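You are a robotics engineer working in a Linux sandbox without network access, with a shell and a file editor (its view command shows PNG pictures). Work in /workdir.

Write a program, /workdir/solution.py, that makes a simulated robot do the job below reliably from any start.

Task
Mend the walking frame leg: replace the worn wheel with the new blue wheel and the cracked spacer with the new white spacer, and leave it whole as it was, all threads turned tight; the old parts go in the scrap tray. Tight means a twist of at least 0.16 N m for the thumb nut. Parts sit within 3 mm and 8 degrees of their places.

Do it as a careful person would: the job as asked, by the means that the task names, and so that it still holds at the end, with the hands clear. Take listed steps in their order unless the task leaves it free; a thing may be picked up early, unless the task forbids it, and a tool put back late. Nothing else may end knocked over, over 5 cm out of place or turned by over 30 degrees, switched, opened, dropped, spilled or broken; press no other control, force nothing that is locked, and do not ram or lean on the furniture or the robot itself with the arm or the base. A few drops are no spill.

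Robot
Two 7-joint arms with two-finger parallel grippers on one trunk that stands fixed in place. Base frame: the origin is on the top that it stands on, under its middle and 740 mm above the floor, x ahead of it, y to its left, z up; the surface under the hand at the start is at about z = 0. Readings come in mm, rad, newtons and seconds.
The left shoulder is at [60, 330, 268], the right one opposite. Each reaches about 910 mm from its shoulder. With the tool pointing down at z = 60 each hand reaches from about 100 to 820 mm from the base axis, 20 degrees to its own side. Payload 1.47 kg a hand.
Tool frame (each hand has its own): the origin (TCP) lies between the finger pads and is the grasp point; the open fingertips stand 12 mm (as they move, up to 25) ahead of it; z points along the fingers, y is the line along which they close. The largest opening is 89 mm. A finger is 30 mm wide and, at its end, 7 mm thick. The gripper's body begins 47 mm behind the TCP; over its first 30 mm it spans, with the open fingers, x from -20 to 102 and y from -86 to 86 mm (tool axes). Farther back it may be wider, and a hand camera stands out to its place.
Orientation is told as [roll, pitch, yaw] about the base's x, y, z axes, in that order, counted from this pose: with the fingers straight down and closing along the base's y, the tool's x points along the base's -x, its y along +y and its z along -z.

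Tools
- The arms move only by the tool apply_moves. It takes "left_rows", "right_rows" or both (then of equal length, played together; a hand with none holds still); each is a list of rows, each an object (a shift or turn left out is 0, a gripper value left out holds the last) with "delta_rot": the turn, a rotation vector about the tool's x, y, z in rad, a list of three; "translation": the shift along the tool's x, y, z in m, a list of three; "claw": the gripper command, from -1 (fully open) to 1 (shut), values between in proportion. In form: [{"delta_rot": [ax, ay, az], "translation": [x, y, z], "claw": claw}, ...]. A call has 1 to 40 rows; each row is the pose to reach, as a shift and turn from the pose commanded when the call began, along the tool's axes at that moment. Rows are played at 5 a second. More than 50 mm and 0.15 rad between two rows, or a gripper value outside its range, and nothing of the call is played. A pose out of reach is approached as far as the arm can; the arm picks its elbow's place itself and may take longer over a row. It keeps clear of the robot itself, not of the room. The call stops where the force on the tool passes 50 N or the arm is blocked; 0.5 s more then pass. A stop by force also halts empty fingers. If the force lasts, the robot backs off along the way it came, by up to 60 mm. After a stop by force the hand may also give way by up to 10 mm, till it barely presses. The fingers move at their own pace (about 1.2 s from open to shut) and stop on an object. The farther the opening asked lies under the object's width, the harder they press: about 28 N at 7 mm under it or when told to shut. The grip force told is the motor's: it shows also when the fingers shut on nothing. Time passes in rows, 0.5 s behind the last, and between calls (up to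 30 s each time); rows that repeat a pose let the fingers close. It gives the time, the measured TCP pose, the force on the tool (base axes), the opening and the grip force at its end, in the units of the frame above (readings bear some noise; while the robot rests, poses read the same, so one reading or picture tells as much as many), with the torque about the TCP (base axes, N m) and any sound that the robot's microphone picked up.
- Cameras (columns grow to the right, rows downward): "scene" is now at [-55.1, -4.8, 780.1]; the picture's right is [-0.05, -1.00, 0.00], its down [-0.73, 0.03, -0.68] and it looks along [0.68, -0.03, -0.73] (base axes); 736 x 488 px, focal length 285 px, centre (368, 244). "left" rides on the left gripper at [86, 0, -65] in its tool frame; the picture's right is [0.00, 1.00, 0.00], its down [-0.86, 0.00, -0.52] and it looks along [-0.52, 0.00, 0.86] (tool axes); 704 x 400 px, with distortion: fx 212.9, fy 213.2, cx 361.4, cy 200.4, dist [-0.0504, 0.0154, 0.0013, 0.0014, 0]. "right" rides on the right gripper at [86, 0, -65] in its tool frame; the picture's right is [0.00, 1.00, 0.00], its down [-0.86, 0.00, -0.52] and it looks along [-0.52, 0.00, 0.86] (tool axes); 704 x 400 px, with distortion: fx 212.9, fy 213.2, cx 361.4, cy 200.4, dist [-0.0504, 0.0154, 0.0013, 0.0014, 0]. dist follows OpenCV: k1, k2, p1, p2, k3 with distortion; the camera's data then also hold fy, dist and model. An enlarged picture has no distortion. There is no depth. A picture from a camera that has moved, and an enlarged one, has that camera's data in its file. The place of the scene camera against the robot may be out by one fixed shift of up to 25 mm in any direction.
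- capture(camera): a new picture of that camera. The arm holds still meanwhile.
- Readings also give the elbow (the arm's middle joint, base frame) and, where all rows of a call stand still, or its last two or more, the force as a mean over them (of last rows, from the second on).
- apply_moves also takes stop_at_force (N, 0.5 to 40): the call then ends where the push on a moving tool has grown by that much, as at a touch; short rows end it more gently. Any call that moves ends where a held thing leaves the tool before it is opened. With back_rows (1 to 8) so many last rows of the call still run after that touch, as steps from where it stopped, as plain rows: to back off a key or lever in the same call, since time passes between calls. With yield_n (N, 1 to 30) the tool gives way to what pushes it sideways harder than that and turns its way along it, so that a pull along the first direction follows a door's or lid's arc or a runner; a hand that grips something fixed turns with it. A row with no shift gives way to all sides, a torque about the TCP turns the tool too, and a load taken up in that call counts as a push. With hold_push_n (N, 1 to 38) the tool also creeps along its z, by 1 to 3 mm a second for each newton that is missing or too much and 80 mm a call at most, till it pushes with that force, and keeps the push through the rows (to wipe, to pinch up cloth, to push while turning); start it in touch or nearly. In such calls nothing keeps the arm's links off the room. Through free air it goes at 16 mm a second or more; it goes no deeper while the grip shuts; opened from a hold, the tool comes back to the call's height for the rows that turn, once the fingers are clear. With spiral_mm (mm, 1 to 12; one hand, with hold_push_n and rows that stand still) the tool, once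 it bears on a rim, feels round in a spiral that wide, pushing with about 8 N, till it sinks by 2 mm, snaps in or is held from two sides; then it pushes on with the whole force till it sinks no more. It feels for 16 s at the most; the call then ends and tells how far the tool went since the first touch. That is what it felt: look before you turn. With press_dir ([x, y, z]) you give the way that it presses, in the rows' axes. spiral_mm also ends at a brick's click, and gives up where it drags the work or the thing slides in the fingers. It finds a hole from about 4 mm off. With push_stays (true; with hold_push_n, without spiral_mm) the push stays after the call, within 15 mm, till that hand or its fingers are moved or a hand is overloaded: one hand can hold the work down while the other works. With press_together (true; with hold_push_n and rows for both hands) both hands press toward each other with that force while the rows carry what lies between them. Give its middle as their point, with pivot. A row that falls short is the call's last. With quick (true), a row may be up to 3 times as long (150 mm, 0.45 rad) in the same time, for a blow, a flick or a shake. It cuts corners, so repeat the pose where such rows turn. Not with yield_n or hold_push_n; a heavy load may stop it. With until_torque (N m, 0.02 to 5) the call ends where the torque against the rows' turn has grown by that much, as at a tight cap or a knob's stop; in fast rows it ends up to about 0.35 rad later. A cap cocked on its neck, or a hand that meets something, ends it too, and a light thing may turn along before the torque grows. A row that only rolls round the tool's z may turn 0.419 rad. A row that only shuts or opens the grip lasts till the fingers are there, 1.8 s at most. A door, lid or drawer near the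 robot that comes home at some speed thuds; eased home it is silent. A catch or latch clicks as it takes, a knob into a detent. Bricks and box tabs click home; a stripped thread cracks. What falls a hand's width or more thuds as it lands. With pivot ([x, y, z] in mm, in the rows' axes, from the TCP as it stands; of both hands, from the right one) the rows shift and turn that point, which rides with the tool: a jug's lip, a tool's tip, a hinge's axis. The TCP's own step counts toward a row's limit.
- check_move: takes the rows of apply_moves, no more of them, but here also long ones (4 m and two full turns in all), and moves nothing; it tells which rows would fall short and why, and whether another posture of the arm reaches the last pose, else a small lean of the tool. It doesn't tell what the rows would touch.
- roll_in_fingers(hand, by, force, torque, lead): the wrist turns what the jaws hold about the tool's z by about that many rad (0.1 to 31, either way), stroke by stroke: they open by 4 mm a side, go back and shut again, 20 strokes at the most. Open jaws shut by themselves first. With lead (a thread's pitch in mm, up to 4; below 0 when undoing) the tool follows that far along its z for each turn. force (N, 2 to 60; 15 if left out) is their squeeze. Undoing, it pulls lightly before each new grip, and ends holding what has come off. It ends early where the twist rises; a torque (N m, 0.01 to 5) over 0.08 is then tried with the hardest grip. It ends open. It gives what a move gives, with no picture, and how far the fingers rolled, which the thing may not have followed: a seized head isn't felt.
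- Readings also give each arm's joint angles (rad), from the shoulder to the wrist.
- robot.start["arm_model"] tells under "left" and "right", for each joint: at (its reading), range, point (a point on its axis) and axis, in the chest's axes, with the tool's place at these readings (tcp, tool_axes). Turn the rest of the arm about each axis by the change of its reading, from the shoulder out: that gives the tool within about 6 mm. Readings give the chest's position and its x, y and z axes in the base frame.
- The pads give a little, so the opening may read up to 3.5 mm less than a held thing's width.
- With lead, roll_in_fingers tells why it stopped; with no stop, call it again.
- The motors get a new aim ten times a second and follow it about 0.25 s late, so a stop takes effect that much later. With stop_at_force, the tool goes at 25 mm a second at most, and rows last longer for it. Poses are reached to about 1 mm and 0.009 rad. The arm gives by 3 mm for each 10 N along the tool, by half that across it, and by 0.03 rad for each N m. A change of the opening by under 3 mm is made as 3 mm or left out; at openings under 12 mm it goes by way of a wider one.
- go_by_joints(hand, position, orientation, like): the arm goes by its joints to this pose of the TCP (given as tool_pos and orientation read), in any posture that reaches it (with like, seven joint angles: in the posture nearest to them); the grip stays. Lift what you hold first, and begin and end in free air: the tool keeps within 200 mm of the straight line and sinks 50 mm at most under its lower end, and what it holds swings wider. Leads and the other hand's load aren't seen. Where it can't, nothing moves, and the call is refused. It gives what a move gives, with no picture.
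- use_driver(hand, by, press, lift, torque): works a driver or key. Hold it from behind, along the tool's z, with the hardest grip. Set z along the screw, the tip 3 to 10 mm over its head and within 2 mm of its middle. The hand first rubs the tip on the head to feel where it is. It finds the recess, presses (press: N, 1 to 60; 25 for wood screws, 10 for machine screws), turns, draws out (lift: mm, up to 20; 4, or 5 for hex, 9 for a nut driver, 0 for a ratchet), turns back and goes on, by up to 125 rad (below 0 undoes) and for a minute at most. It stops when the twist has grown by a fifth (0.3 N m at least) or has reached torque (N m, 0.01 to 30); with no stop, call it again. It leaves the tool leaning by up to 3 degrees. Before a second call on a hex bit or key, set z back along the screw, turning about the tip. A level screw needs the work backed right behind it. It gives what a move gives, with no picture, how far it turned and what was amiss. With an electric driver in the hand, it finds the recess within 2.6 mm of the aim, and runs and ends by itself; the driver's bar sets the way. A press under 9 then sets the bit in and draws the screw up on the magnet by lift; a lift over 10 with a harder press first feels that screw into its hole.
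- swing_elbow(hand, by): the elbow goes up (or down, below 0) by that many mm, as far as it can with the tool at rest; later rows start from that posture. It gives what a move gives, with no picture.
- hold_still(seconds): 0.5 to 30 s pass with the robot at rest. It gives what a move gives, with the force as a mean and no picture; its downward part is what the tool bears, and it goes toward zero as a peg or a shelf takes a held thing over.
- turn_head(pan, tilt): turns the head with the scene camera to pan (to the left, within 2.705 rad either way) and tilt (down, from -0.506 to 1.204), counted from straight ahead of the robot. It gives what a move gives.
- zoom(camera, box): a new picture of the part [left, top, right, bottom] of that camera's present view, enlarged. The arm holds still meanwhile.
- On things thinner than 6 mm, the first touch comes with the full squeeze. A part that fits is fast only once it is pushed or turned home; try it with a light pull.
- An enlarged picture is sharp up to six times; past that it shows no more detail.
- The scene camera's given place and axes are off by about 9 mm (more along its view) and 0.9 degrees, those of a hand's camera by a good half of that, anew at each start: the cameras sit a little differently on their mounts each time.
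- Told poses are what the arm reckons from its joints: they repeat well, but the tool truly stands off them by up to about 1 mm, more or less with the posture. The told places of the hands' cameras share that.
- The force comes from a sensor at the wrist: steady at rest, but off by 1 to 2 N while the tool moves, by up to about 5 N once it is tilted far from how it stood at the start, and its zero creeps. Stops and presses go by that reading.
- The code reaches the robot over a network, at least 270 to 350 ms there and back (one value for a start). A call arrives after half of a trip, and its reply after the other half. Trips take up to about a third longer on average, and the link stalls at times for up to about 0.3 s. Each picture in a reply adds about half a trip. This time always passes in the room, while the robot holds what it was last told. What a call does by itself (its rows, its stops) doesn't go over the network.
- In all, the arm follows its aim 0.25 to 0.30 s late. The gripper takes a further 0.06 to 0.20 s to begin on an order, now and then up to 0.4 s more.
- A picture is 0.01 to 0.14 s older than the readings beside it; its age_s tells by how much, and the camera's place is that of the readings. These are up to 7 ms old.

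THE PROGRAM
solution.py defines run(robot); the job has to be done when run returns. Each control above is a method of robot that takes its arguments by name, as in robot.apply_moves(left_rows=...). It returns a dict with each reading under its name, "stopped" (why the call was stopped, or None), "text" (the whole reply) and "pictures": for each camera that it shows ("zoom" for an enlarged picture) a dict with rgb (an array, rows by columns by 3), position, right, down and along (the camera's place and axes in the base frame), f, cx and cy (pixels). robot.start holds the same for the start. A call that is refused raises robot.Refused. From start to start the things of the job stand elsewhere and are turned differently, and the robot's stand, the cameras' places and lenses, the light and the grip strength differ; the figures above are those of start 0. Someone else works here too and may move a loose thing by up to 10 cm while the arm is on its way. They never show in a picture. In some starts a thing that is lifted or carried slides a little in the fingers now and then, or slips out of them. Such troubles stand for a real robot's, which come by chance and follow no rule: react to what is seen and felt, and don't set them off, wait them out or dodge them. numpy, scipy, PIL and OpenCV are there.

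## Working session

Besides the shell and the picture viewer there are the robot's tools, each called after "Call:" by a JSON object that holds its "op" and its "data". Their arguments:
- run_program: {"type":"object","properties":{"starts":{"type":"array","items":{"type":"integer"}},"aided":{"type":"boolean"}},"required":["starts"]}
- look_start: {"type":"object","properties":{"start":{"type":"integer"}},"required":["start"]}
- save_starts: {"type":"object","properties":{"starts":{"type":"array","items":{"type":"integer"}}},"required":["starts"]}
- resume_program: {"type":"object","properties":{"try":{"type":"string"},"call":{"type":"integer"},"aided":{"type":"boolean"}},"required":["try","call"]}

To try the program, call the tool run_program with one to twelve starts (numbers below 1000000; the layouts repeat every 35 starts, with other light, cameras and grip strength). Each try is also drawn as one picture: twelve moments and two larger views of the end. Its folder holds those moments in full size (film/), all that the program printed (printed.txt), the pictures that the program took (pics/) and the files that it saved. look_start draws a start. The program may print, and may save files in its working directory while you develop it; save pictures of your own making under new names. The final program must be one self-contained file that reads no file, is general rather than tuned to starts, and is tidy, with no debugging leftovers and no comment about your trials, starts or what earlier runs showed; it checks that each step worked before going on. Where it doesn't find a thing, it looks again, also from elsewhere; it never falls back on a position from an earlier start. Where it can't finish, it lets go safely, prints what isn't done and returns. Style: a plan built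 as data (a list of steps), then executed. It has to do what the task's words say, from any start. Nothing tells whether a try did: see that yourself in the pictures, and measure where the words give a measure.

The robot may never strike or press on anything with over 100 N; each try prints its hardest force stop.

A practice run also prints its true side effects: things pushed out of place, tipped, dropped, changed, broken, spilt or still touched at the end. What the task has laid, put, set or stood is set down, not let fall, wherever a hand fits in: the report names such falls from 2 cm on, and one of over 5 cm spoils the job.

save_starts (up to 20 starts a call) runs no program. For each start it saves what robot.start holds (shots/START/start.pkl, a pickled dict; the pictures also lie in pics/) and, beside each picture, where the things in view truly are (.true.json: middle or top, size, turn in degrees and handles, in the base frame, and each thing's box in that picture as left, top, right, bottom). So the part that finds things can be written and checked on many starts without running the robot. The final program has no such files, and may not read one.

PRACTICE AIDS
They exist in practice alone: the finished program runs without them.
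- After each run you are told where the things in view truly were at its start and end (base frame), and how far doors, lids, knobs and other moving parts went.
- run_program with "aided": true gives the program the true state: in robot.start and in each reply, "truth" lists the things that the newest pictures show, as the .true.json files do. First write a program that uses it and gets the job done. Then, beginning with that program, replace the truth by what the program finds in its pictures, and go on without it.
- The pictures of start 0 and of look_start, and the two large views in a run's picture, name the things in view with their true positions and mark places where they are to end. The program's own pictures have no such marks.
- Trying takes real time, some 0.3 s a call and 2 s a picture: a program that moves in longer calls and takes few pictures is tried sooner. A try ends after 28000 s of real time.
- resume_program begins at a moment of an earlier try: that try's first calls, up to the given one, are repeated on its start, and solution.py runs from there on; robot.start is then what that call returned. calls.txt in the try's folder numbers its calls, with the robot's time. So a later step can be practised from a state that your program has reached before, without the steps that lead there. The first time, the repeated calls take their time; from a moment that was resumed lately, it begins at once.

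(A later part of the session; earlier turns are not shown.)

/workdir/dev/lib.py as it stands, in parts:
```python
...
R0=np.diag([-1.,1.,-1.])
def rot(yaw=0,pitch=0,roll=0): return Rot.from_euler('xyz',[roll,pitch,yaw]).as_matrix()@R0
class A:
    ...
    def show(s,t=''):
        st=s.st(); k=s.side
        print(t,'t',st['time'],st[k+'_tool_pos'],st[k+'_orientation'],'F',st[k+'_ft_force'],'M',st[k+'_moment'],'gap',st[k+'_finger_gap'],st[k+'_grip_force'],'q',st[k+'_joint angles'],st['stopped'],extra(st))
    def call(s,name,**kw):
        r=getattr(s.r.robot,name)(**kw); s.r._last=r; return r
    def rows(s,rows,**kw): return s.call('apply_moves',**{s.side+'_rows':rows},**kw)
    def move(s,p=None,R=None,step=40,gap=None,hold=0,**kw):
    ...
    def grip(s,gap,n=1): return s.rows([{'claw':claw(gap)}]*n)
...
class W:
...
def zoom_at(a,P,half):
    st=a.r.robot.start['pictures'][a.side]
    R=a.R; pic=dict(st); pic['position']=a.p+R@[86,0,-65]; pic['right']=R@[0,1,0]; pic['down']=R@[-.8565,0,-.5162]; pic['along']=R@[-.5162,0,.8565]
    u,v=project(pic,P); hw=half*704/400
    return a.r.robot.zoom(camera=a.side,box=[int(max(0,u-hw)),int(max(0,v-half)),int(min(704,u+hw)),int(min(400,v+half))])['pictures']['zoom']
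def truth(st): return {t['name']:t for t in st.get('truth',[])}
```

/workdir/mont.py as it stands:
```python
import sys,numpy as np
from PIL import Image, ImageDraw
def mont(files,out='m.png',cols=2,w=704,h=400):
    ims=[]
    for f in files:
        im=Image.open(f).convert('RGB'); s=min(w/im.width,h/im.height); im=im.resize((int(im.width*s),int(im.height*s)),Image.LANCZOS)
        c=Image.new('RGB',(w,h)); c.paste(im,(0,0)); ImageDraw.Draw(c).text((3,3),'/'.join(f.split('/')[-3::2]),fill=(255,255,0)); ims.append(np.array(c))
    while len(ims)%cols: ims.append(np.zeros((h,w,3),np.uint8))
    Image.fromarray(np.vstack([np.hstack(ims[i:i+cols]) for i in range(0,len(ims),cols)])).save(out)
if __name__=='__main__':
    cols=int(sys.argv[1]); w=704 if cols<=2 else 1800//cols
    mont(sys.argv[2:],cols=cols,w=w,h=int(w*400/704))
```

View /workdir/m.png

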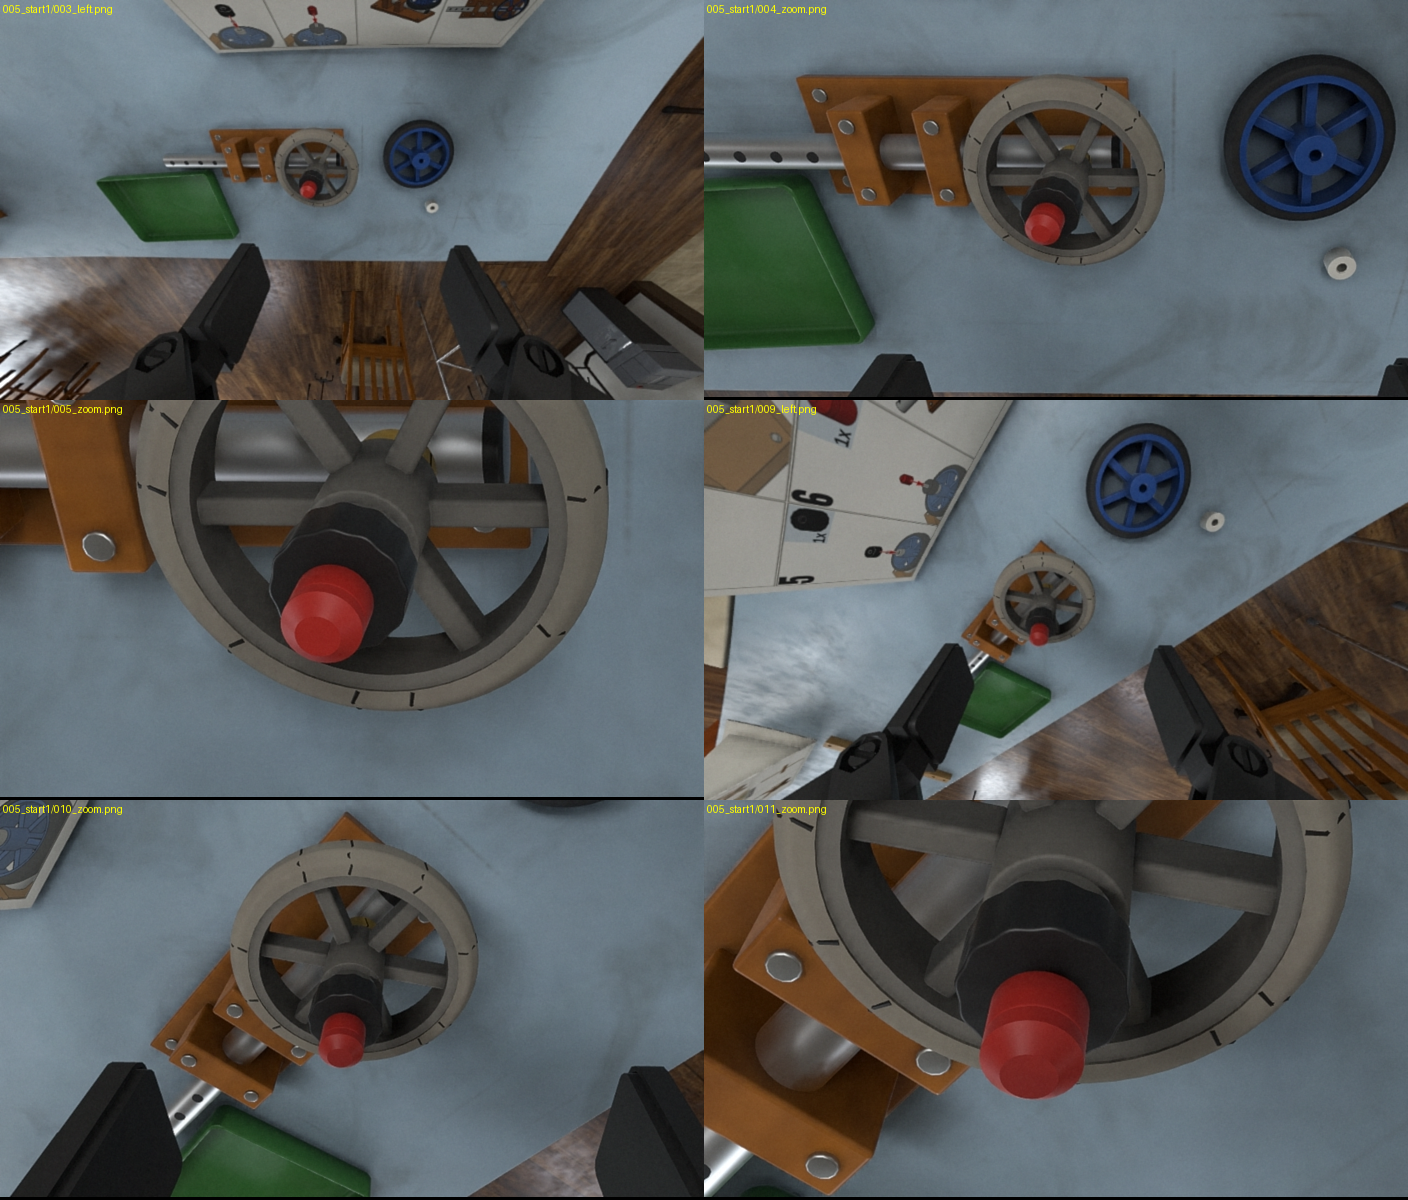

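```bash
cd /workdir; cat > dev/e2.py <<'E'
def run(robot):
    w=W(robot); L=A(w,'left'); a=A(w,'right')
    T=truth(robot.start)
    c=np.array([540,-60,0.])
    b=np.array(T['blue wheel']['centre']); s=np.array([631,-4,8.])
    L.move([300,400,450],rot(0))
    a.move([500,-250,350],rot(0)); a.show()
    a.move([520,-330,100],rot(0)); a.show()
    for g in (89,50,24,0):
        a.move([520,-330,35],rot(0),gap=g,hold=5); a.show('g%d'%g)
        a.move([520,-330,5],rot(0),step=1,stop_at_force=3); a.show('touch')
        a.call('hold_still',seconds=0.5); a.show()
    a.move([520,-330,200],rot(0),gap=89)
    # side view from the right
    Rs=Rot.from_euler('x',1.0).as_matrix()@rot(np.pi/2)
    a.move([540,-250,250],rot(np.pi/2)); a.show()
    a.move([540,-200,170],Rot.from_euler('x',0.5).as_matrix()@rot(np.pi/2)); a.show()
    robot.capture(camera='right')
    zoom_at(a,c+[0,0,100],90)
    zoom_at(a,c+[0,0,125],40)
    a.move([540,-150,230],rot(np.pi/2)); a.show()
    a.move([540,-60,230],rot(0)); a.show()
    a.move(c+[0,0,160],rot(0),gap=50,hold=3); a.show()
    a.move(c+[0,0,160],rot(0)); a.show()
    robot.capture(camera='right')
    zoom_at(a,c+[0,0,135],70)
    a.grip(0); a.show('grip')
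    zoom_at(a,c+[0,0,135],70)
    for i in range(10):
        a.rows([{'translation':[0,0,-0.002]}]); a.show('up')
    a.move(c+[0,0,200],rot(0)); a.show()
    zoom_at(a,c+[0,0,150],70)
    print(truth(robot.capture(camera='right')))
E
cat dev/lib.py dev/e2.py > solution.py
```

```text
(no output)
```

Call:
{"op": "run_program", "data": {"starts": [17], "aided": true}}

```text
start 17: the program ran to its end; ended at 62 s after 42 calls; force stops 1, the hardest at 64 N; side effects: walker cap is still touched; picture: runs/006_start17/film.png
truly, at the start (base frame, mm): white spacer middle [631.0, -4.0, 8.0], turned -56.0 degrees; blue wheel middle [545.0, 146.0, 19.0], turned 42.0 degrees; steel collar middle [540.0, -60.0, 111.0], turned 90.0 degrees; thumb nut middle [540.0, -60.0, 124.0], turned 90.0 degrees; end cap middle [540.0, -60.0, 144.0], turned 90.0 degrees; worn wheel middle [540.0, -60.0, 87.0], turned 90.0 degrees; cracked spacer middle [540.0, -60.0, 60.0], turned 90.0 degrees; scrap tray top [657.0, -413.0, 4.0], turned 59.0 degrees; leaflet middle [316.0, -7.0, 133.0], turned 92.0 degrees
truly, at the end (base frame, mm): white spacer middle [631.0, -4.0, 8.0], turned -56.0 degrees; blue wheel middle [545.0, 146.0, 19.0], turned 42.0 degrees; thumb nut middle [540.0, -60.0, 124.0], turned 90.0 degrees; end cap middle [539.0, -60.0, 184.0], turned 90.0 degrees; worn wheel middle [540.0, -60.0, 87.0], turned 90.0 degrees; cracked spacer middle [540.0, -60.0, 60.0], turned 90.0 degrees; scrap tray top [657.0, -413.0, 4.0], turned 59.0 degrees; leaflet middle [316.0, -7.0, 133.0], turned 92.0 degrees; scrap tray middle [657.0, -413.0, 13.0], turned 59.0 degrees
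1, the hardest at 64 N']
up t 55.4 [540.7, -59.5, 172.0] [-0.002, 0.0, 0.004] F [-0.6, 0.2, -0.1] M [-0.02, -0.09, 0.0] gap 17.9 28.2 q [2.735, -1.628, -1.133, 1.682, -1.583, 2.014, -1.887] None ['stops so far: 1, the hardest at 64 N']
up t 56.5 [540.6, -59.3, 173.9] [-0.002, 0.0, 0.004] F [-0.6, 0.5, -0.1] M [-0.08, -0.1, 0.0] gap 17.9 27.8 q [2.737, -1.625, -1.131, 1.679, -1.581, 2.016, -1.887] None ['stops so far: 1, the hardest at 64 N']
up t 57.5 [540.7, -59.3, 175.9] [-0.002, 0.0, 0.004] F [-0.4, 0.4, -0.4] M [-0.06, -0.07, -0.01] gap 17.9 28.4 q [2.737, -1.621, -1.129, 1.677, -1.578, 2.018, -1.887] None ['stops so far: 1, the hardest at 64 N']
up t 58.6 [540.8, -59.2, 177.9] [-0.002, 0.0, 0.004] F [-0.5, 0.4, -0.4] M [-0.06, -0.08, 0.0] gap 17.9 28.1 q [2.738, -1.618, -1.126, 1.674, -1.574, 2.019, -1.887] None ['stops so far: 1, the hardest at 64 N']
up t 59.7 [540.6, -59.6, 179.8] [-0.002, 0.0, 0.004] F [-0.5, 0.5, 0.0] M [-0.07, -0.08, 0.0] gap 17.9 28.2 q [2.74, -1.613, -1.124, 1.67, -1.571, 2.021, -1.887] None ['stops so far: 1, the hardest at 64 N']
 t 60.8 [540.0, -60.5, 200.3] [-0.002, 0.0, 0.004] F [-0.4, 0.2, 0.2] M [-0.02, -0.06, -0.01] gap 17.9 28.0 q [2.751, -1.573, -1.103, 1.641, -1.539, 2.039, -1.888] None ['stops so far: 1, the hardest at 64 N']
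{'white spacer': {'name': 'white spacer', 'centre': [631.0, -4.0, 8.0], 'size': [24.0, 24.0, 16.0], 'yaw': -56.0, 'tilt': 0, 'foot_top_z': [0.0, 16.0]}, 'blue wheel': {'name': 'blue wheel', 'centre': [545.0, 146.0, 19.0], 'size': [125.0, 125.0, 38.0], 'yaw': 42.0, 'tilt': 0, 'foot_top_z': [0.0, 38.0]}, 'thumb nut': {'name': 'thumb nut', 'centre': [540.0, -60.0, 124.0], 'size': [32.0, 32.0, 16.0], 'yaw': 90.0, 'tilt': 0, 'foot_top_z': [116.0, 132.0]}, 'end cap': {'name': 'end cap', 'centre': [539.0, -60.0, 184.0], 'size': [18.0, 18.0, 18.0], 'yaw': 90.0, 'tilt': 0, 'foot_top_z': [175.0, 193.0]}, 'worn wheel': {'name': 'worn wheel', 'centre': [540.0, -60.0, 87.0], 'size': [125.0, 125.0, 38.0], 'yaw': 90.0, 'tilt': 0, 'foot_top_z': [68.0, 106.0]}, 'cracked spacer': {'name': 'cracked spacer', 'centre': [540.0, -60.0, 60.0], 'size': [24.0, 24.0, 16.0], 'yaw': 90.0, 'tilt': 0, 'foot_top_z': [52.0, 68.0]}, 'scrap tray': {'name': 'scrap tray', 'centre': [657.0, -413.0, 13.0], 'size': [230.0, 160.0, 26.0], 'yaw': 59.0, 'tilt': 0, 'foot_top_z': [0.0, 26.0]}, 'leaflet': {'name': 'leaflet', 'centre': [316.0, -7.0, 133.0], 'size': [420.0, 193.0, 265.0], 'yaw': 92.0, 'tilt': 0, 'foot_top_z': [0.0, 265.0]}}
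```

```bash
cd /workdir; cut -c1-400 runs/006_start17/printed.txt | head -34; python3 mont.py 2 $(ls runs/006_start17/pics/*.png | tail -n +4)
```

```text
 t 5.0 [501.0, -250.3, 350.3] [0.0, 0.003, -0.004] F [-0.2, 0.0, 0.0] M [0.0, -0.03, 0.0] gap 88.8 0.0 q [1.176, -0.169, -0.909, 1.798, -0.134, 1.454, -2.848] None []
 t 8.7 [520.6, -329.6, 100.6] [0.0, -0.004, 0.007] F [-0.4, 0.2, -0.2] M [-0.03, -0.05, 0.0] gap 88.8 0.0 q [2.04, -0.356, -2.011, 2.234, -0.456, 0.799, -2.815] None []
g89 t 10.1 [520.6, -328.6, 59.0] [0.007, -0.002, 0.0] F [-1.8, 1.0, 3.6] M [0.06, -0.11, 0.1] gap 89.7 1.0 q [2.138, -0.466, -2.129, 2.244, -0.595, 0.73, -2.716] stopped in row 3 (right hand): the force on the tool passed its limit at 64 N (the readings are from after the stop); the commanded pose is now the measured one ['stops so far: 1, the hardest at 64 N', 'stopped in row 3 (right hand): the 
touch t 11.6 [520.6, -328.8, 58.7] [0.014, -0.003, 0.004] F [-0.6, 0.1, 2.5] M [0.04, -0.07, 0.02] gap 89.2 0.6 q [2.129, -0.468, -2.124, 2.246, -0.595, 0.724, -2.721] stopped in row 3 (right hand): the force on the tool changed by as much as was asked; the commanded pose now lies on the row's line, as far along as the tool got ['stops so far: 1, the hardest at 64 N', "stopped in row 3 (right hand
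 t 12.9 [520.5, -328.9, 59.0] [0.01, -0.004, 0.002] F [-0.9, -0.3, 1.5] M [-0.03, -0.06, 0.01] gap 89.2 0.4 q [2.131, -0.468, -2.124, 2.246, -0.595, 0.726, -2.721] None ['stops so far: 1, the hardest at 64 N']
g50 t 15.6 [519.6, -328.2, 35.6] [-0.003, 0.0, -0.002] F [-2.8, 2.2, 3.4] M [-0.03, -0.13, 0.06] gap 54.5 1.7 q [2.196, -0.518, -2.196, 2.246, -0.684, 0.695, -2.649] None ['stops so far: 1, the hardest at 64 N']
touch t 18.2 [519.4, -328.5, 30.7] [-0.003, -0.002, -0.005] F [-2.3, 0.3, 3.3] M [-0.02, -0.13, 0.02] gap 54.5 0.9 q [2.204, -0.532, -2.208, 2.244, -0.703, 0.686, -2.634] stopped in row 9 (right hand): the force on the tool changed by as much as was asked; the commanded pose now lies on the row's line, as far along as the tool got ['stops so far: 1, the hardest at 64 N', "stopped in row 9 (right h
 t 19.6 [519.4, -328.6, 30.8] [-0.003, -0.002, -0.003] F [-3.2, 1.7, 3.3] M [-0.04, -0.11, 0.04] gap 54.5 1.9 q [2.203, -0.532, -2.208, 2.244, -0.703, 0.688, -2.635] None ['stops so far: 1, the hardest at 64 N']
g24 t 22.5 [520.2, -331.2, 33.8] [-0.002, 0.003, 0.002] F [-0.8, 0.0, 0.5] M [0.0, -0.09, 0.02] gap 34.7 15.9 q [2.19, -0.534, -2.196, 2.236, -0.695, 0.702, -2.655] None ['stops so far: 1, the hardest at 64 N']
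touch t 23.7 [520.2, -331.1, 33.8] [0.0, 0.003, 0.004] F [-1.1, -0.3, 0.7] M [0.06, -0.07, 0.04] gap 34.7 15.9 q [2.189, -0.534, -2.194, 2.236, -0.696, 0.703, -2.655] stopped in row 2 (right hand): the force on the tool changed by as much as was asked; the commanded pose now lies on the row's line, as far along as the tool got ['stops so far: 1, the hardest at 64 N', "stopped in row 2 (right hand)
 t 25.1 [520.2, -331.1, 33.8] [0.0, 0.003, 0.004] F [-1.1, -0.3, 0.5] M [0.07, -0.06, 0.04] gap 34.7 15.6 q [2.189, -0.534, -2.194, 2.236, -0.696, 0.703, -2.655] None ['stops so far: 1, the hardest at 64 N']
g0 t 27.2 [520.6, -330.1, 34.6] [0.0, 0.003, -0.006] F [-0.4, 0.0, 0.0] M [0.01, -0.04, 0.0] gap 35.2 15.4 q [2.189, -0.532, -2.192, 2.236, -0.693, 0.705, -2.646] None ['stops so far: 1, the hardest at 64 N']
touch t 28.6 [520.6, -330.0, 34.5] [0.0, 0.003, -0.004] F [-0.9, 0.4, -0.1] M [-0.03, -0.09, 0.01] gap 34.7 15.5 q [2.189, -0.532, -2.192, 2.236, -0.693, 0.705, -2.646] stopped in row 3 (right hand): the force on the tool changed by as much as was asked; the commanded pose now lies on the row's line, as far along as the tool got ['stops so far: 1, the hardest at 64 N', "stopped in row 3 (right han
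 t 29.9 [520.7, -330.1, 34.5] [0.0, 0.003, -0.004] F [-1.1, 0.2, 0.0] M [-0.01, -0.1, 0.02] gap 35.2 15.3 q [2.189, -0.532, -2.19, 2.236, -0.693, 0.705, -2.646] None ['stops so far: 1, the hardest at 64 N']
 t 34.5 [531.1, -281.8, 229.1] [0.002, -0.002, 0.928] F [-0.6, 0.1, -0.1] M [-0.02, -0.08, 0.0] gap 88.3 0.2 q [2.332, -1.778, -0.843, 1.89, -1.557, 2.32, -3.063] None ['right hand out of reach, approached as far as the arm can: row 9 (row 9: joint 7 at its end (1 is at the shoulder); short by 9.0 mm and 0.157 rad)', 'stops so far: 1, the hardest at 64 N']
 t 35.6 [530.9, -281.9, 229.3] [0.0, 0.0, 0.928] F [-0.5, 0.0, 0.0] M [0.0, -0.07, 0.0] gap 88.3 0.0 q [2.332, -1.777, -0.845, 1.89, -1.557, 2.32, -3.063] None ['right hand out of reach, approached as far as the arm can: row 1 (row 1: joint 7 at its end (1 is at the shoulder); short by 15.0 mm and 0.122 rad)', 'stops so far: 1, the hardest at 64 N']
 t 38.3 [529.8, -280.5, 228.2] [0.007, 0.004, 0.929] F [-0.6, 0.1, 0.2] M [-0.01, -0.1, -0.01] gap 88.3 0.1 q [2.334, -1.777, -0.848, 1.885, -1.552, 2.321, -3.06] None ['right hand out of reach, approached as far as the arm can: row 1 (row 1: joint 7 at its end (1 is at the shoulder); short by 26.0 mm and 0.122 rad)', 'stops so far: 1, the hardest at 64 N']
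 t 40.8 [540.9, -60.5, 230.2] [-0.006, 0.0, -0.007] F [-0.6, 0.9, 0.2] M [-0.1, -0.11, -0.01] gap 88.3 0.1 q [2.829, -1.595, -0.984, 1.576, -1.599, 2.162, -1.887] None ['stops so far: 1, the hardest at 64 N']
 t 42.7 [539.3, -60.0, 159.5] [0.007, -0.002, 0.003] F [-0.5, 0.1, 0.1] M [-0.01, -0.07, 0.0] gap 49.7 0.1 q [2.717, -1.662, -1.141, 1.714, -1.606, 2.0, -1.883] None ['stops so far: 1, the hardest at 64 N']
 t 43.8 [540.7, -60.1, 160.3] [-0.002, 0.0, 0.004] F [-0.4, 0.0, 0.0] M [0.0, -0.05, 0.0] gap 49.7 0.1 q [2.726, -1.653, -1.143, 1.7, -1.604, 2.007, -1.887] None ['stops so far: 1, the hardest at 64 N']
grip t 46.8 [540.7, -60.6, 160.4] [-0.003, 0.0, 0.004] F [-0.8, -2.4, 0.2] M [-0.06, -0.06, -0.02] gap 17.9 28.1 q [2.726, -1.653, -1.143, 1.7, -1.602, 2.009, -1.885] None ['stops so far: 1, the hardest at 64 N']
up t 48.4 [540.7, -60.6, 160.4] [-0.005, 0.002, 0.004] F [-1.4, -3.0, -2.6] M [-0.06, -0.1, -0.01] gap 17.9 28.5 q [2.726, -1.651, -1.145, 1.698, -1.602, 2.009, -1.885] None ['stops so far: 1, the hardest at 64 N']
up t 49.5 [540.7, -60.6, 160.4] [-0.007, 0.002, 0.004] F [-0.7, -2.8, -6.2] M [-0.01, -0.11, -0.02] gap 17.9 27.6 q [2.728, -1.649, -1.145, 1.696, -1.6, 2.009, -1.887] None ['stops so far: 1, the hardest at 64 N']
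up t 50.6 [540.7, -60.6, 160.4] [-0.007, 0.002, 0.004] F [-0.4, -2.5, -11.0] M [-0.03, -0.12, -0.02] gap 17.9 28.1 q [2.728, -1.648, -1.147, 1.696, -1.599, 2.007, -1.887] None ['stops so far: 1, the hardest at 64 N']
up t 51.6 [540.7, -60.6, 160.4] [-0.007, 0.003, 0.005] F [0.2, -2.3, -16.1] M [-0.01, -0.14, 0.02] gap 17.9 27.6 q [2.726, -1.648, -1.147, 1.695, -1.597, 2.007, -1.887] None ['stops so far: 1, the hardest at 64 N']
up t 53.5 [540.6, -60.4, 168.8] [-0.002, 0.0, 0.004] F [-0.8, 0.4, 0.0] M [-0.05, -0.12, -0.01] gap 17.9 28.3 q [2.73, -1.637, -1.134, 1.689, -1.588, 2.012, -1.887] None ['heard: pop', 'stops so far: 1, the hardest at 64 N']
up t 55.4 [540.7, -59.5, 172.0] [-0.002, 0.0, 0.004] F [-0.6, 0.2, -0.1] M [-0.02, -0.09, 0.0] gap 17.9 28.2 q [2.735, -1.628, -1.133, 1.682, -1.583, 2.014, -1.887] None ['stops so far: 1, the hardest at 64 N']
up t 56.5 [540.6, -59.3, 173.9] [-0.002, 0.0, 0.004] F [-0.6, 0.5, -0.1] M [-0.08, -0.1, 0.0] gap 17.9 27.8 q [2.737, -1.625, -1.131, 1.679, -1.581, 2.016, -1.887] None ['stops so far: 1, the hardest at 64 N']
up t 57.5 [540.7, -59.3, 175.9] [-0.002, 0.0, 0.004] F [-0.4, 0.4, -0.4] M [-0.06, -0.07, -0.01] gap 17.9 28.4 q [2.737, -1.621, -1.129, 1.677, -1.578, 2.018, -1.887] None ['stops so far: 1, the hardest at 64 N']
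up t 58.6 [540.8, -59.2, 177.9] [-0.002, 0.0, 0.004] F [-0.5, 0.4, -0.4] M [-0.06, -0.08, 0.0] gap 17.9 28.1 q [2.738, -1.618, -1.126, 1.674, -1.574, 2.019, -1.887] None ['stops so far: 1, the hardest at 64 N']
up t 59.7 [540.6, -59.6, 179.8] [-0.002, 0.0, 0.004] F [-0.5, 0.5, 0.0] M [-0.07, -0.08, 0.0] gap 17.9 28.2 q [2.74, -1.613, -1.124, 1.67, -1.571, 2.021, -1.887] None ['stops so far: 1, the hardest at 64 N']
 t 60.8 [540.0, -60.5, 200.3] [-0.002, 0.0, 0.004] F [-0.4, 0.2, 0.2] M [-0.02, -0.06, -0.01] gap 17.9 28.0 q [2.751, -1.573, -1.103, 1.641, -1.539, 2.039, -1.888] None ['stops so far: 1, the hardest at 64 N']
{'white spacer': {'name': 'white spacer', 'centre': [631.0, -4.0, 8.0], 'size': [24.0, 24.0, 16.0], 'yaw': -56.0, 'tilt': 0, 'foot_top_z': [0.0, 16.0]}, 'blue wheel': {'name': 'blue wheel', 'centre': [545.0, 146.0, 19.0], 'size': [125.0, 125.0, 38.0], 'yaw': 42.0, 'tilt': 0, 'foot_top_z': [0.0, 38.0]}, 'thumb nut': {'name': 'thumb nut', 'centre': [540.0, -60.0, 124.0], 'size': [32.0, 32.0, 16.0], 
```

View /workdir/m.png

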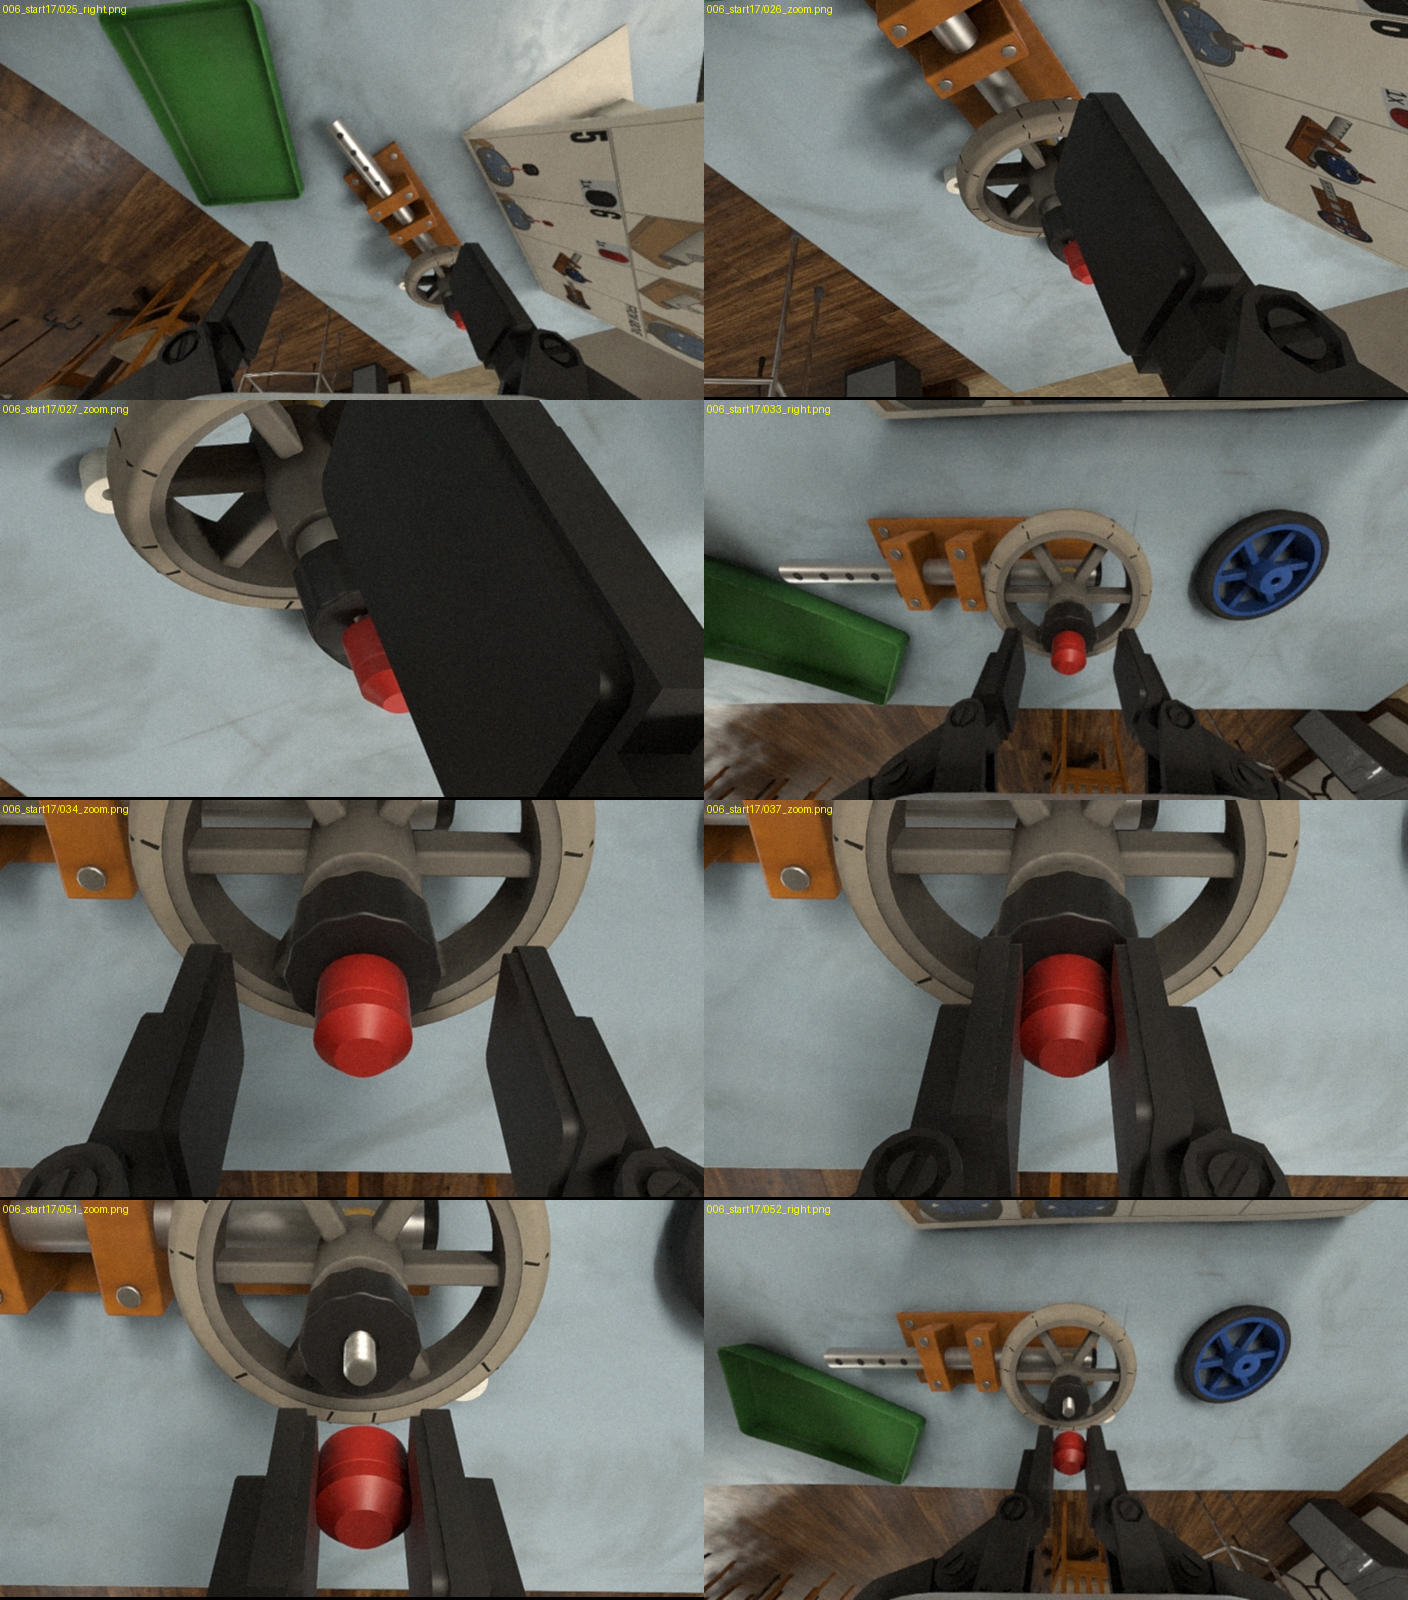

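View /workdir/runs/006_start17/film.png

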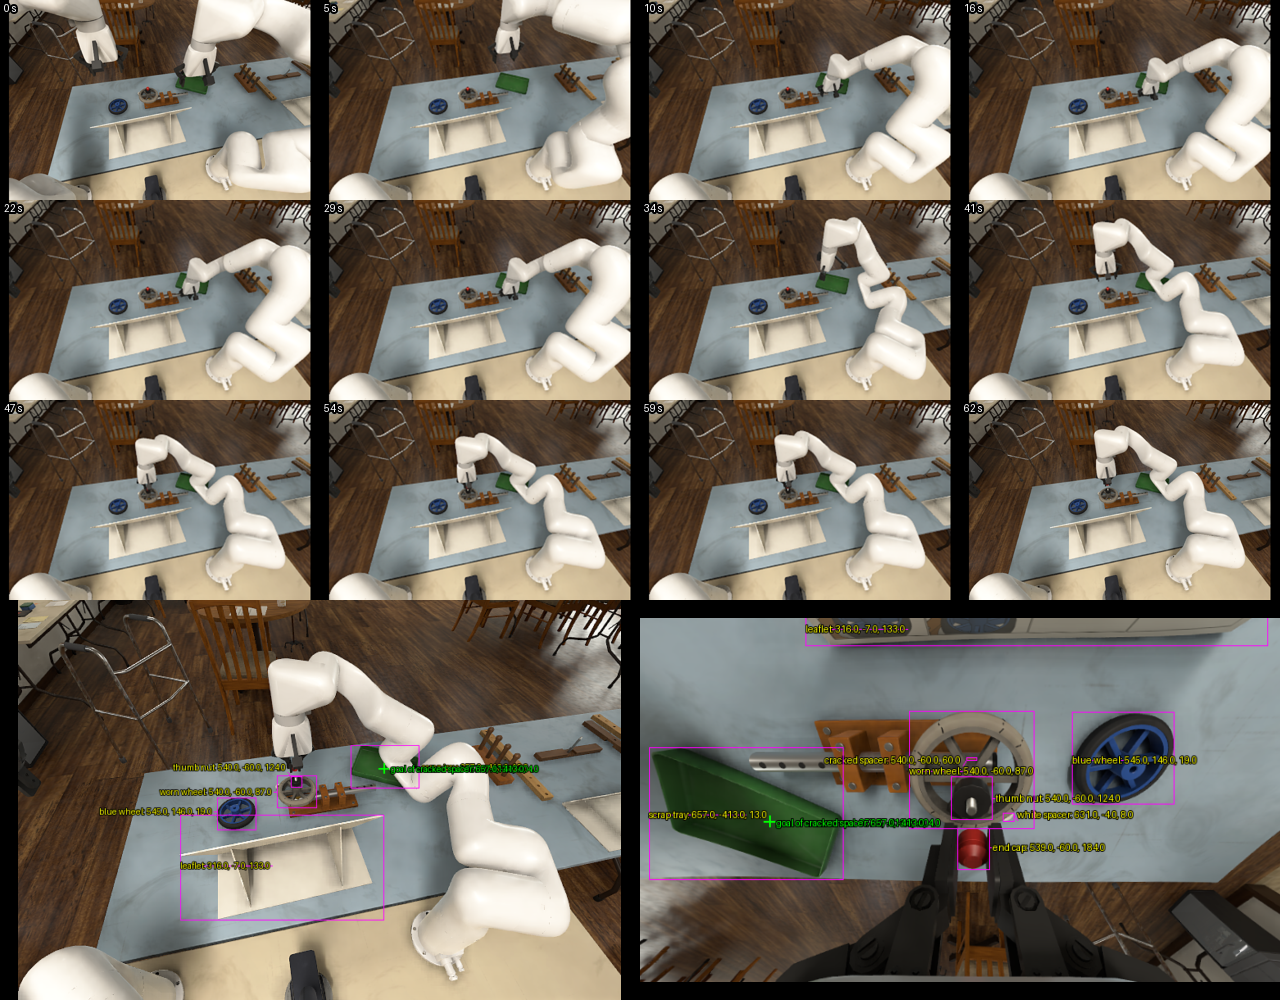

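```bash
cd /workdir; cat > dev/kin.py <<'E'
class Kin:
    def __init__(s,start,side):
        m=start['arm_model'][side]
        C=np.array(start['chest axes']).T; o=np.array(start['chest position'])
        s.q0=np.array(m['at']); s.lim=np.array(m['range'])
        s.pt=np.array(m['point'])@C.T+o; s.ax=np.array(m['axis'])@C.T; s.ax/=np.linalg.norm(s.ax,axis=1)[:,None]
        s.tcp=C@m['tcp']+o; s.Rt=Rot.from_matrix(C@np.array(m['tool_axes']).T).as_matrix()
    def fk(s,q):
        R=np.eye(3); t=np.zeros(3); P=[]; Ax=[]
        Rs=Rot.from_rotvec(s.ax*(np.asarray(q)-s.q0)[:,None]).as_matrix()
        for p,a,Ri in zip(s.pt,s.ax,Rs):
            P.append(R@p+t); Ax.append(R@a)
            t=R@(p-Ri@p)+t; R=R@Ri
        return R@s.tcp+t,R@s.Rt,np.array(P),np.array(Ax)
    def ik(s,p,R,q,rest=None,it=100):
        q=np.array(q,float)
        for i in range(it):
            t,Rt,P,Ax=s.fk(q)
            e=np.r_[(p-t)/300,Rot.from_matrix(R@Rt.T).as_rotvec()]
            J=np.vstack([np.cross(Ax,t-P).T/300,Ax.T])
            Ji=J.T@np.linalg.inv(J@J.T+1e-4*np.eye(6))
            dq=Ji@e
            if rest is not None and i<it-10: dq+=(np.eye(7)-Ji@J)@(0.3*np.array([0,0,1,0,1,0,0])*(rest-q))
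            q=np.clip(q+dq*min(1,0.3/(np.abs(dq).max()+1e-9)),s.lim[:,0],s.lim[:,1])
            if np.abs(dq).max()<1e-4: break
        return q,np.linalg.norm(e)*300
E
cat > t.py <<'E'
exec(open('dev/lib.py').read()); exec(open('dev/kin.py').read())
import pickle
np.set_printoptions(precision=2,suppress=True,linewidth=150)
st=pickle.load(open('shots/17/start.pkl','rb'))
for side in ('left','right'):
    k=Kin(st,side)
    print(side); t,R,P,Ax=k.fk(np.zeros(7)); print(t,R,P,Ax,sep='\n')
k=Kin(st,'right')
print(k.fk([2.751, -1.573, -1.103, 1.641, -1.539, 2.039, -1.888])[:3])
for side in ('left','right'):
  k=Kin(st,side); sg=1 if side=='left' else -1
  for p in ([540,60*sg,160],[640,110*sg,160],[540,60*sg,30],[400,200*sg,400]):
    for yaw in (0,sg*np.pi):
        q,e=k.ik(np.array(p),rot(yaw),[1.0,0.5,0,1.2,0,1,-2.4+abs(yaw)],rest=np.zeros(7)); print(side,p,yaw,q,round(e,2),k.fk(q)[2][3])
E
python3 t.py
```

```text
left
[ -41.11  330.11 1150.23]
[[-1.  0. -0.]
 [-0. -1. -0.]
 [-0. -0.  1.]]
[[  59.97  330.19  268.  ]
 [  59.97  330.19  268.  ]
 [  59.98  330.18  561.05]
 [ 112.45  330.22  561.02]
 [  34.98  330.24  903.53]
 [  34.98  330.24  903.53]
 [ -41.07  330.18 1000.53]]
[[ 0.  0. -1.]
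 [ 0.  1.  0.]
 [ 0.  0. -1.]
 [ 0.  1. -0.]
 [ 0. -0. -1.]
 [-0.  1. -0.]
 [ 0.  0. -1.]]
right
[ -41.23 -329.7  1150.23]
[[-1.  0. -0.]
 [-0. -1.  0.]
 [-0.  0.  1.]]
[[  59.83 -329.81  268.  ]
 [  59.83 -329.81  268.  ]
 [  59.84 -329.83  560.96]
 [ 112.32 -329.89  561.  ]
 [  34.77 -329.79  903.5 ]
 [  34.77 -329.79  903.5 ]
 [ -41.21 -329.78 1000.43]]
[[ 0.  0.  1.]
 [ 0.  1.  0.]
 [-0. -0.  1.]
 [ 0.  1. -0.]
 [-0.  0.  1.]
 [ 0.  1. -0.]
 [-0.  0.  1.]]
(array([539.81, -60.37, 200.58]), array([[-1., -0.,  0.],
       [-0.,  1., -0.],
       [-0., -0., -1.]]), array([[  59.83, -329.81,  268.  ],
       [  59.83, -329.81,  268.  ],
       [ 330.71, -441.4 ,  267.36],
       [ 348.65, -398.1 ,  290.99],
       [ 516.27, -132.14,  447.44],
       [ 516.27, -132.14,  447.44],
       [ 539.76,  -60.05,  350.38]]))
left [540, 60, 160] 0 [ 0.51  0.33 -0.    1.81  0.    1.   -2.63] 0.0 [186.54 258.94 527.84]
left [540, 60, 160] 3.141592653589793 [ 0.51  0.33 -0.    1.81  0.    1.    0.51] 0.0 [186.46 259.01 527.9 ]
left [640, 110, 160] 0 [ 0.36  0.57 -0.    1.45  0.    1.12 -2.78] 0.0 [249.19 258.35 486.29]
left [640, 110, 160] 3.141592653589793 [ 0.36  0.57 -0.    1.45  0.    1.12  0.36] 0.0 [249.11 258.41 486.37]
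left [540, 60, 30] 0 [ 0.51  0.55 -0.    1.91  0.    0.69 -2.63] 0.0 [231.52 233.6  491.28]
left [540, 60, 30] 3.141592653589793 [ 0.51  0.55 -0.    1.91  0.    0.69  0.51] 0.0 [231.47 233.66 491.34]
left [400, 200, 400] 0 [ 0.37 -0.35 -0.    1.9  -0.    1.59 -2.78] 0.0 [ 11.04 349.05 561.03]
left [400, 200, 400] 3.141592653589793 [ 0.37 -0.35 -0.    1.9  -0.    1.59  0.37] 0.0 [ 10.93 349.08 561.01]
right [540, -60, 160] 0 [ 0.51  0.33 -0.    1.81  0.    1.   -2.63] 0.0 [ 186.45 -258.69  527.84]
right [540, -60, 160] -3.141592653589793 [ 0.51  0.33 -0.    1.81  0.    1.    0.51] 0.0 [ 186.41 -258.74  527.87]
right [640, -110, 160] 0 [ 0.36  0.57 -0.    1.45  0.    1.12 -2.78] 0.0 [ 249.14 -258.11  486.24]
right [640, -110, 160] -3.141592653589793 [ 0.36  0.57 -0.    1.45  0.    1.12  0.36] 0.0 [ 249.11 -258.16  486.28]
right [540, -60, 30] 0 [ 0.51  0.55 -0.    1.91  0.    0.69 -2.63] 0.0 [ 231.44 -233.37  491.29]
right [540, -60, 30] -3.141592653589793 [ 0.51  0.55 -0.    1.91  0.    0.69  0.51] 0.0 [ 231.42 -233.42  491.33]
right [400, -200, 400] 0 [ 0.37 -0.35 -0.    1.9  -0.    1.59 -2.78] 0.0 [  10.94 -348.61  561.02]
right [400, -200, 400] -3.141592653589793 [ 0.37 -0.35 -0.    1.9  -0.    1.59  0.36] 0.0 [  10.89 -348.62  561.01]
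```

```bash
cd /workdir; cat >> dev/kin.py <<'E'
def gbj(a,p,yaw,R=None):
    k=Kin(a.r.robot.start0 if hasattr(a.r.robot,'start0') else a.r.robot.start,a.side); sg=1 if a.side=='left' else -1
    R=rot(yaw) if R is None else R
    az=-sg*np.arctan2(p[1]-sg*330,p[0]-60)
    q,e=k.ik(np.array(p,float),R,[az,0.4,0,1.6,0,1,az+sg*yaw-np.pi],rest=np.zeros(7))
    return a.call('go_by_joints',hand=a.side,position=list(map(float,p)),orientation=list(Rot.from_matrix(R@R0.T).as_euler('xyz')),like=list(q))
def tr(robot,names=None):
    T=truth(robot.capture(camera='right'))
    print('   TRUTH',{n:(t.get('centre'),t.get('yaw'),t.get('tilt')) for n,t in T.items() if names is None or n in names})
    return T
E
cat > dev/e3.py <<'E'
def run(robot):
    w=W(robot); L=A(w,'left'); a=A(w,'right')
    c=np.array([540,-60,0.]); Y=-np.pi; R=rot(Y)
    L.move([300,400,450],rot(0))
    gbj(a,[520,-150,380],Y); a.show()
    a.move([660,-130,200],R); a.show()
    for g in (89,50,24,0):
        a.move([660,-130,40],R,gap=g,hold=5); a.show('g%d'%g)
        a.move([660,-130,5],R,step=1,stop_at_force=3); a.show('touch')
        a.call('hold_still',seconds=0.5); a.show()
    a.move([660,-130,200],R,gap=50)
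    a.move(c+[0,0,200],R); a.move(c+[0,0,160],R); a.move(c+[0,0,160],R); a.show()
    a.grip(0); a.show('grip')
    a.move(c+[0,0,185],R,step=3); a.show('up')
    a.move([660,-90,185],R); a.move([660,-90,40],R); a.move([660,-90,15],R,step=1,stop_at_force=3); a.show('down')
    a.grip(50); a.move([660,-90,200],R); tr(robot)
    a.move(c+[0,0,200],R,gap=55); zoom_at(a,c+[0,0,135],50)
    a.move(c+[0,0,141],R); a.move(c+[0,0,141],R); a.show()
    zoom_at(a,c+[0,0,125],70)
    a.grip(0); a.show('grip')
    for i in range(6):
        r=a.call('roll_in_fingers',hand='right',by=-12.56,lead=-1.25,force=25); a.show('roll'); tr(robot,['thumb nut'])
        zoom_at(a,a.p-[0,0,15],70)
        if a.gap<33: break
E
cat dev/lib.py dev/kin.py dev/e3.py > solution.py
```

```text
(no output)
```

Call:
{"op": "run_program", "data": {"starts": [17], "aided": true}}

```text
start 17: the program crashed; ended at 3 s after 1 calls; force stops 0; side effects: none; picture: runs/007_start17/film.png
truly, at the start (base frame, mm): white spacer middle [631.0, -4.0, 8.0], turned -56.0 degrees; blue wheel middle [545.0, 146.0, 19.0], turned 42.0 degrees; steel collar middle [540.0, -60.0, 111.0], turned 90.0 degrees; thumb nut middle [540.0, -60.0, 124.0], turned 90.0 degrees; end cap middle [540.0, -60.0, 144.0], turned 90.0 degrees; worn wheel middle [540.0, -60.0, 87.0], turned 90.0 degrees; cracked spacer middle [540.0, -60.0, 60.0], turned 90.0 degrees; scrap tray top [657.0, -413.0, 4.0], turned 59.0 degrees; leaflet middle [316.0, -7.0, 133.0], turned 92.0 degrees
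truly, at the end (base frame, mm): white spacer middle [631.0, -4.0, 8.0], turned -56.0 degrees; blue wheel middle [545.0, 146.0, 19.0], turned 42.0 degrees; thumb nut middle [540.0, -60.0, 124.0], turned 90.0 degrees; end cap middle [540.0, -60.0, 144.0], turned 90.0 degrees; worn wheel middle [540.0, -60.0, 87.0], turned 90.0 degrees; cracked spacer middle [540.0, -60.0, 60.0], turned 90.0 degrees; scrap tray top [657.0, -413.0, 4.0], turned 59.0 degrees; leaflet middle [316.0, -7.0, 133.0], turned 92.0 degrees
Traceback (most recent call last):
  File "solution.py", line 92, in run
    gbj(a,[520,-150,380],Y); a.show()
    ~~~^^^^^^^^^^^^^^^^^^^^
  File "solution.py", line 79, in gbj
    k=Kin(a.r.robot.start0 if hasattr(a.r.robot,'start0') else a.r.robot.start,a.side); sg=1 if a.side=='left' else -1
  File "solution.py", line 54, in __init__
    m=start['arm_model'][side]
      ~~~~~^^^^^^^^^^^^^
TypeError: 'function' object is not subscriptable
```

```bash
cd /workdir; sed -i "s/a.r.robot.start0 if hasattr(a.r.robot,'start0') else a.r.robot.start/a.r.robot.start/" dev/kin.py; cat dev/lib.py dev/kin.py dev/e3.py > solution.py
```

```text
(no output)
```

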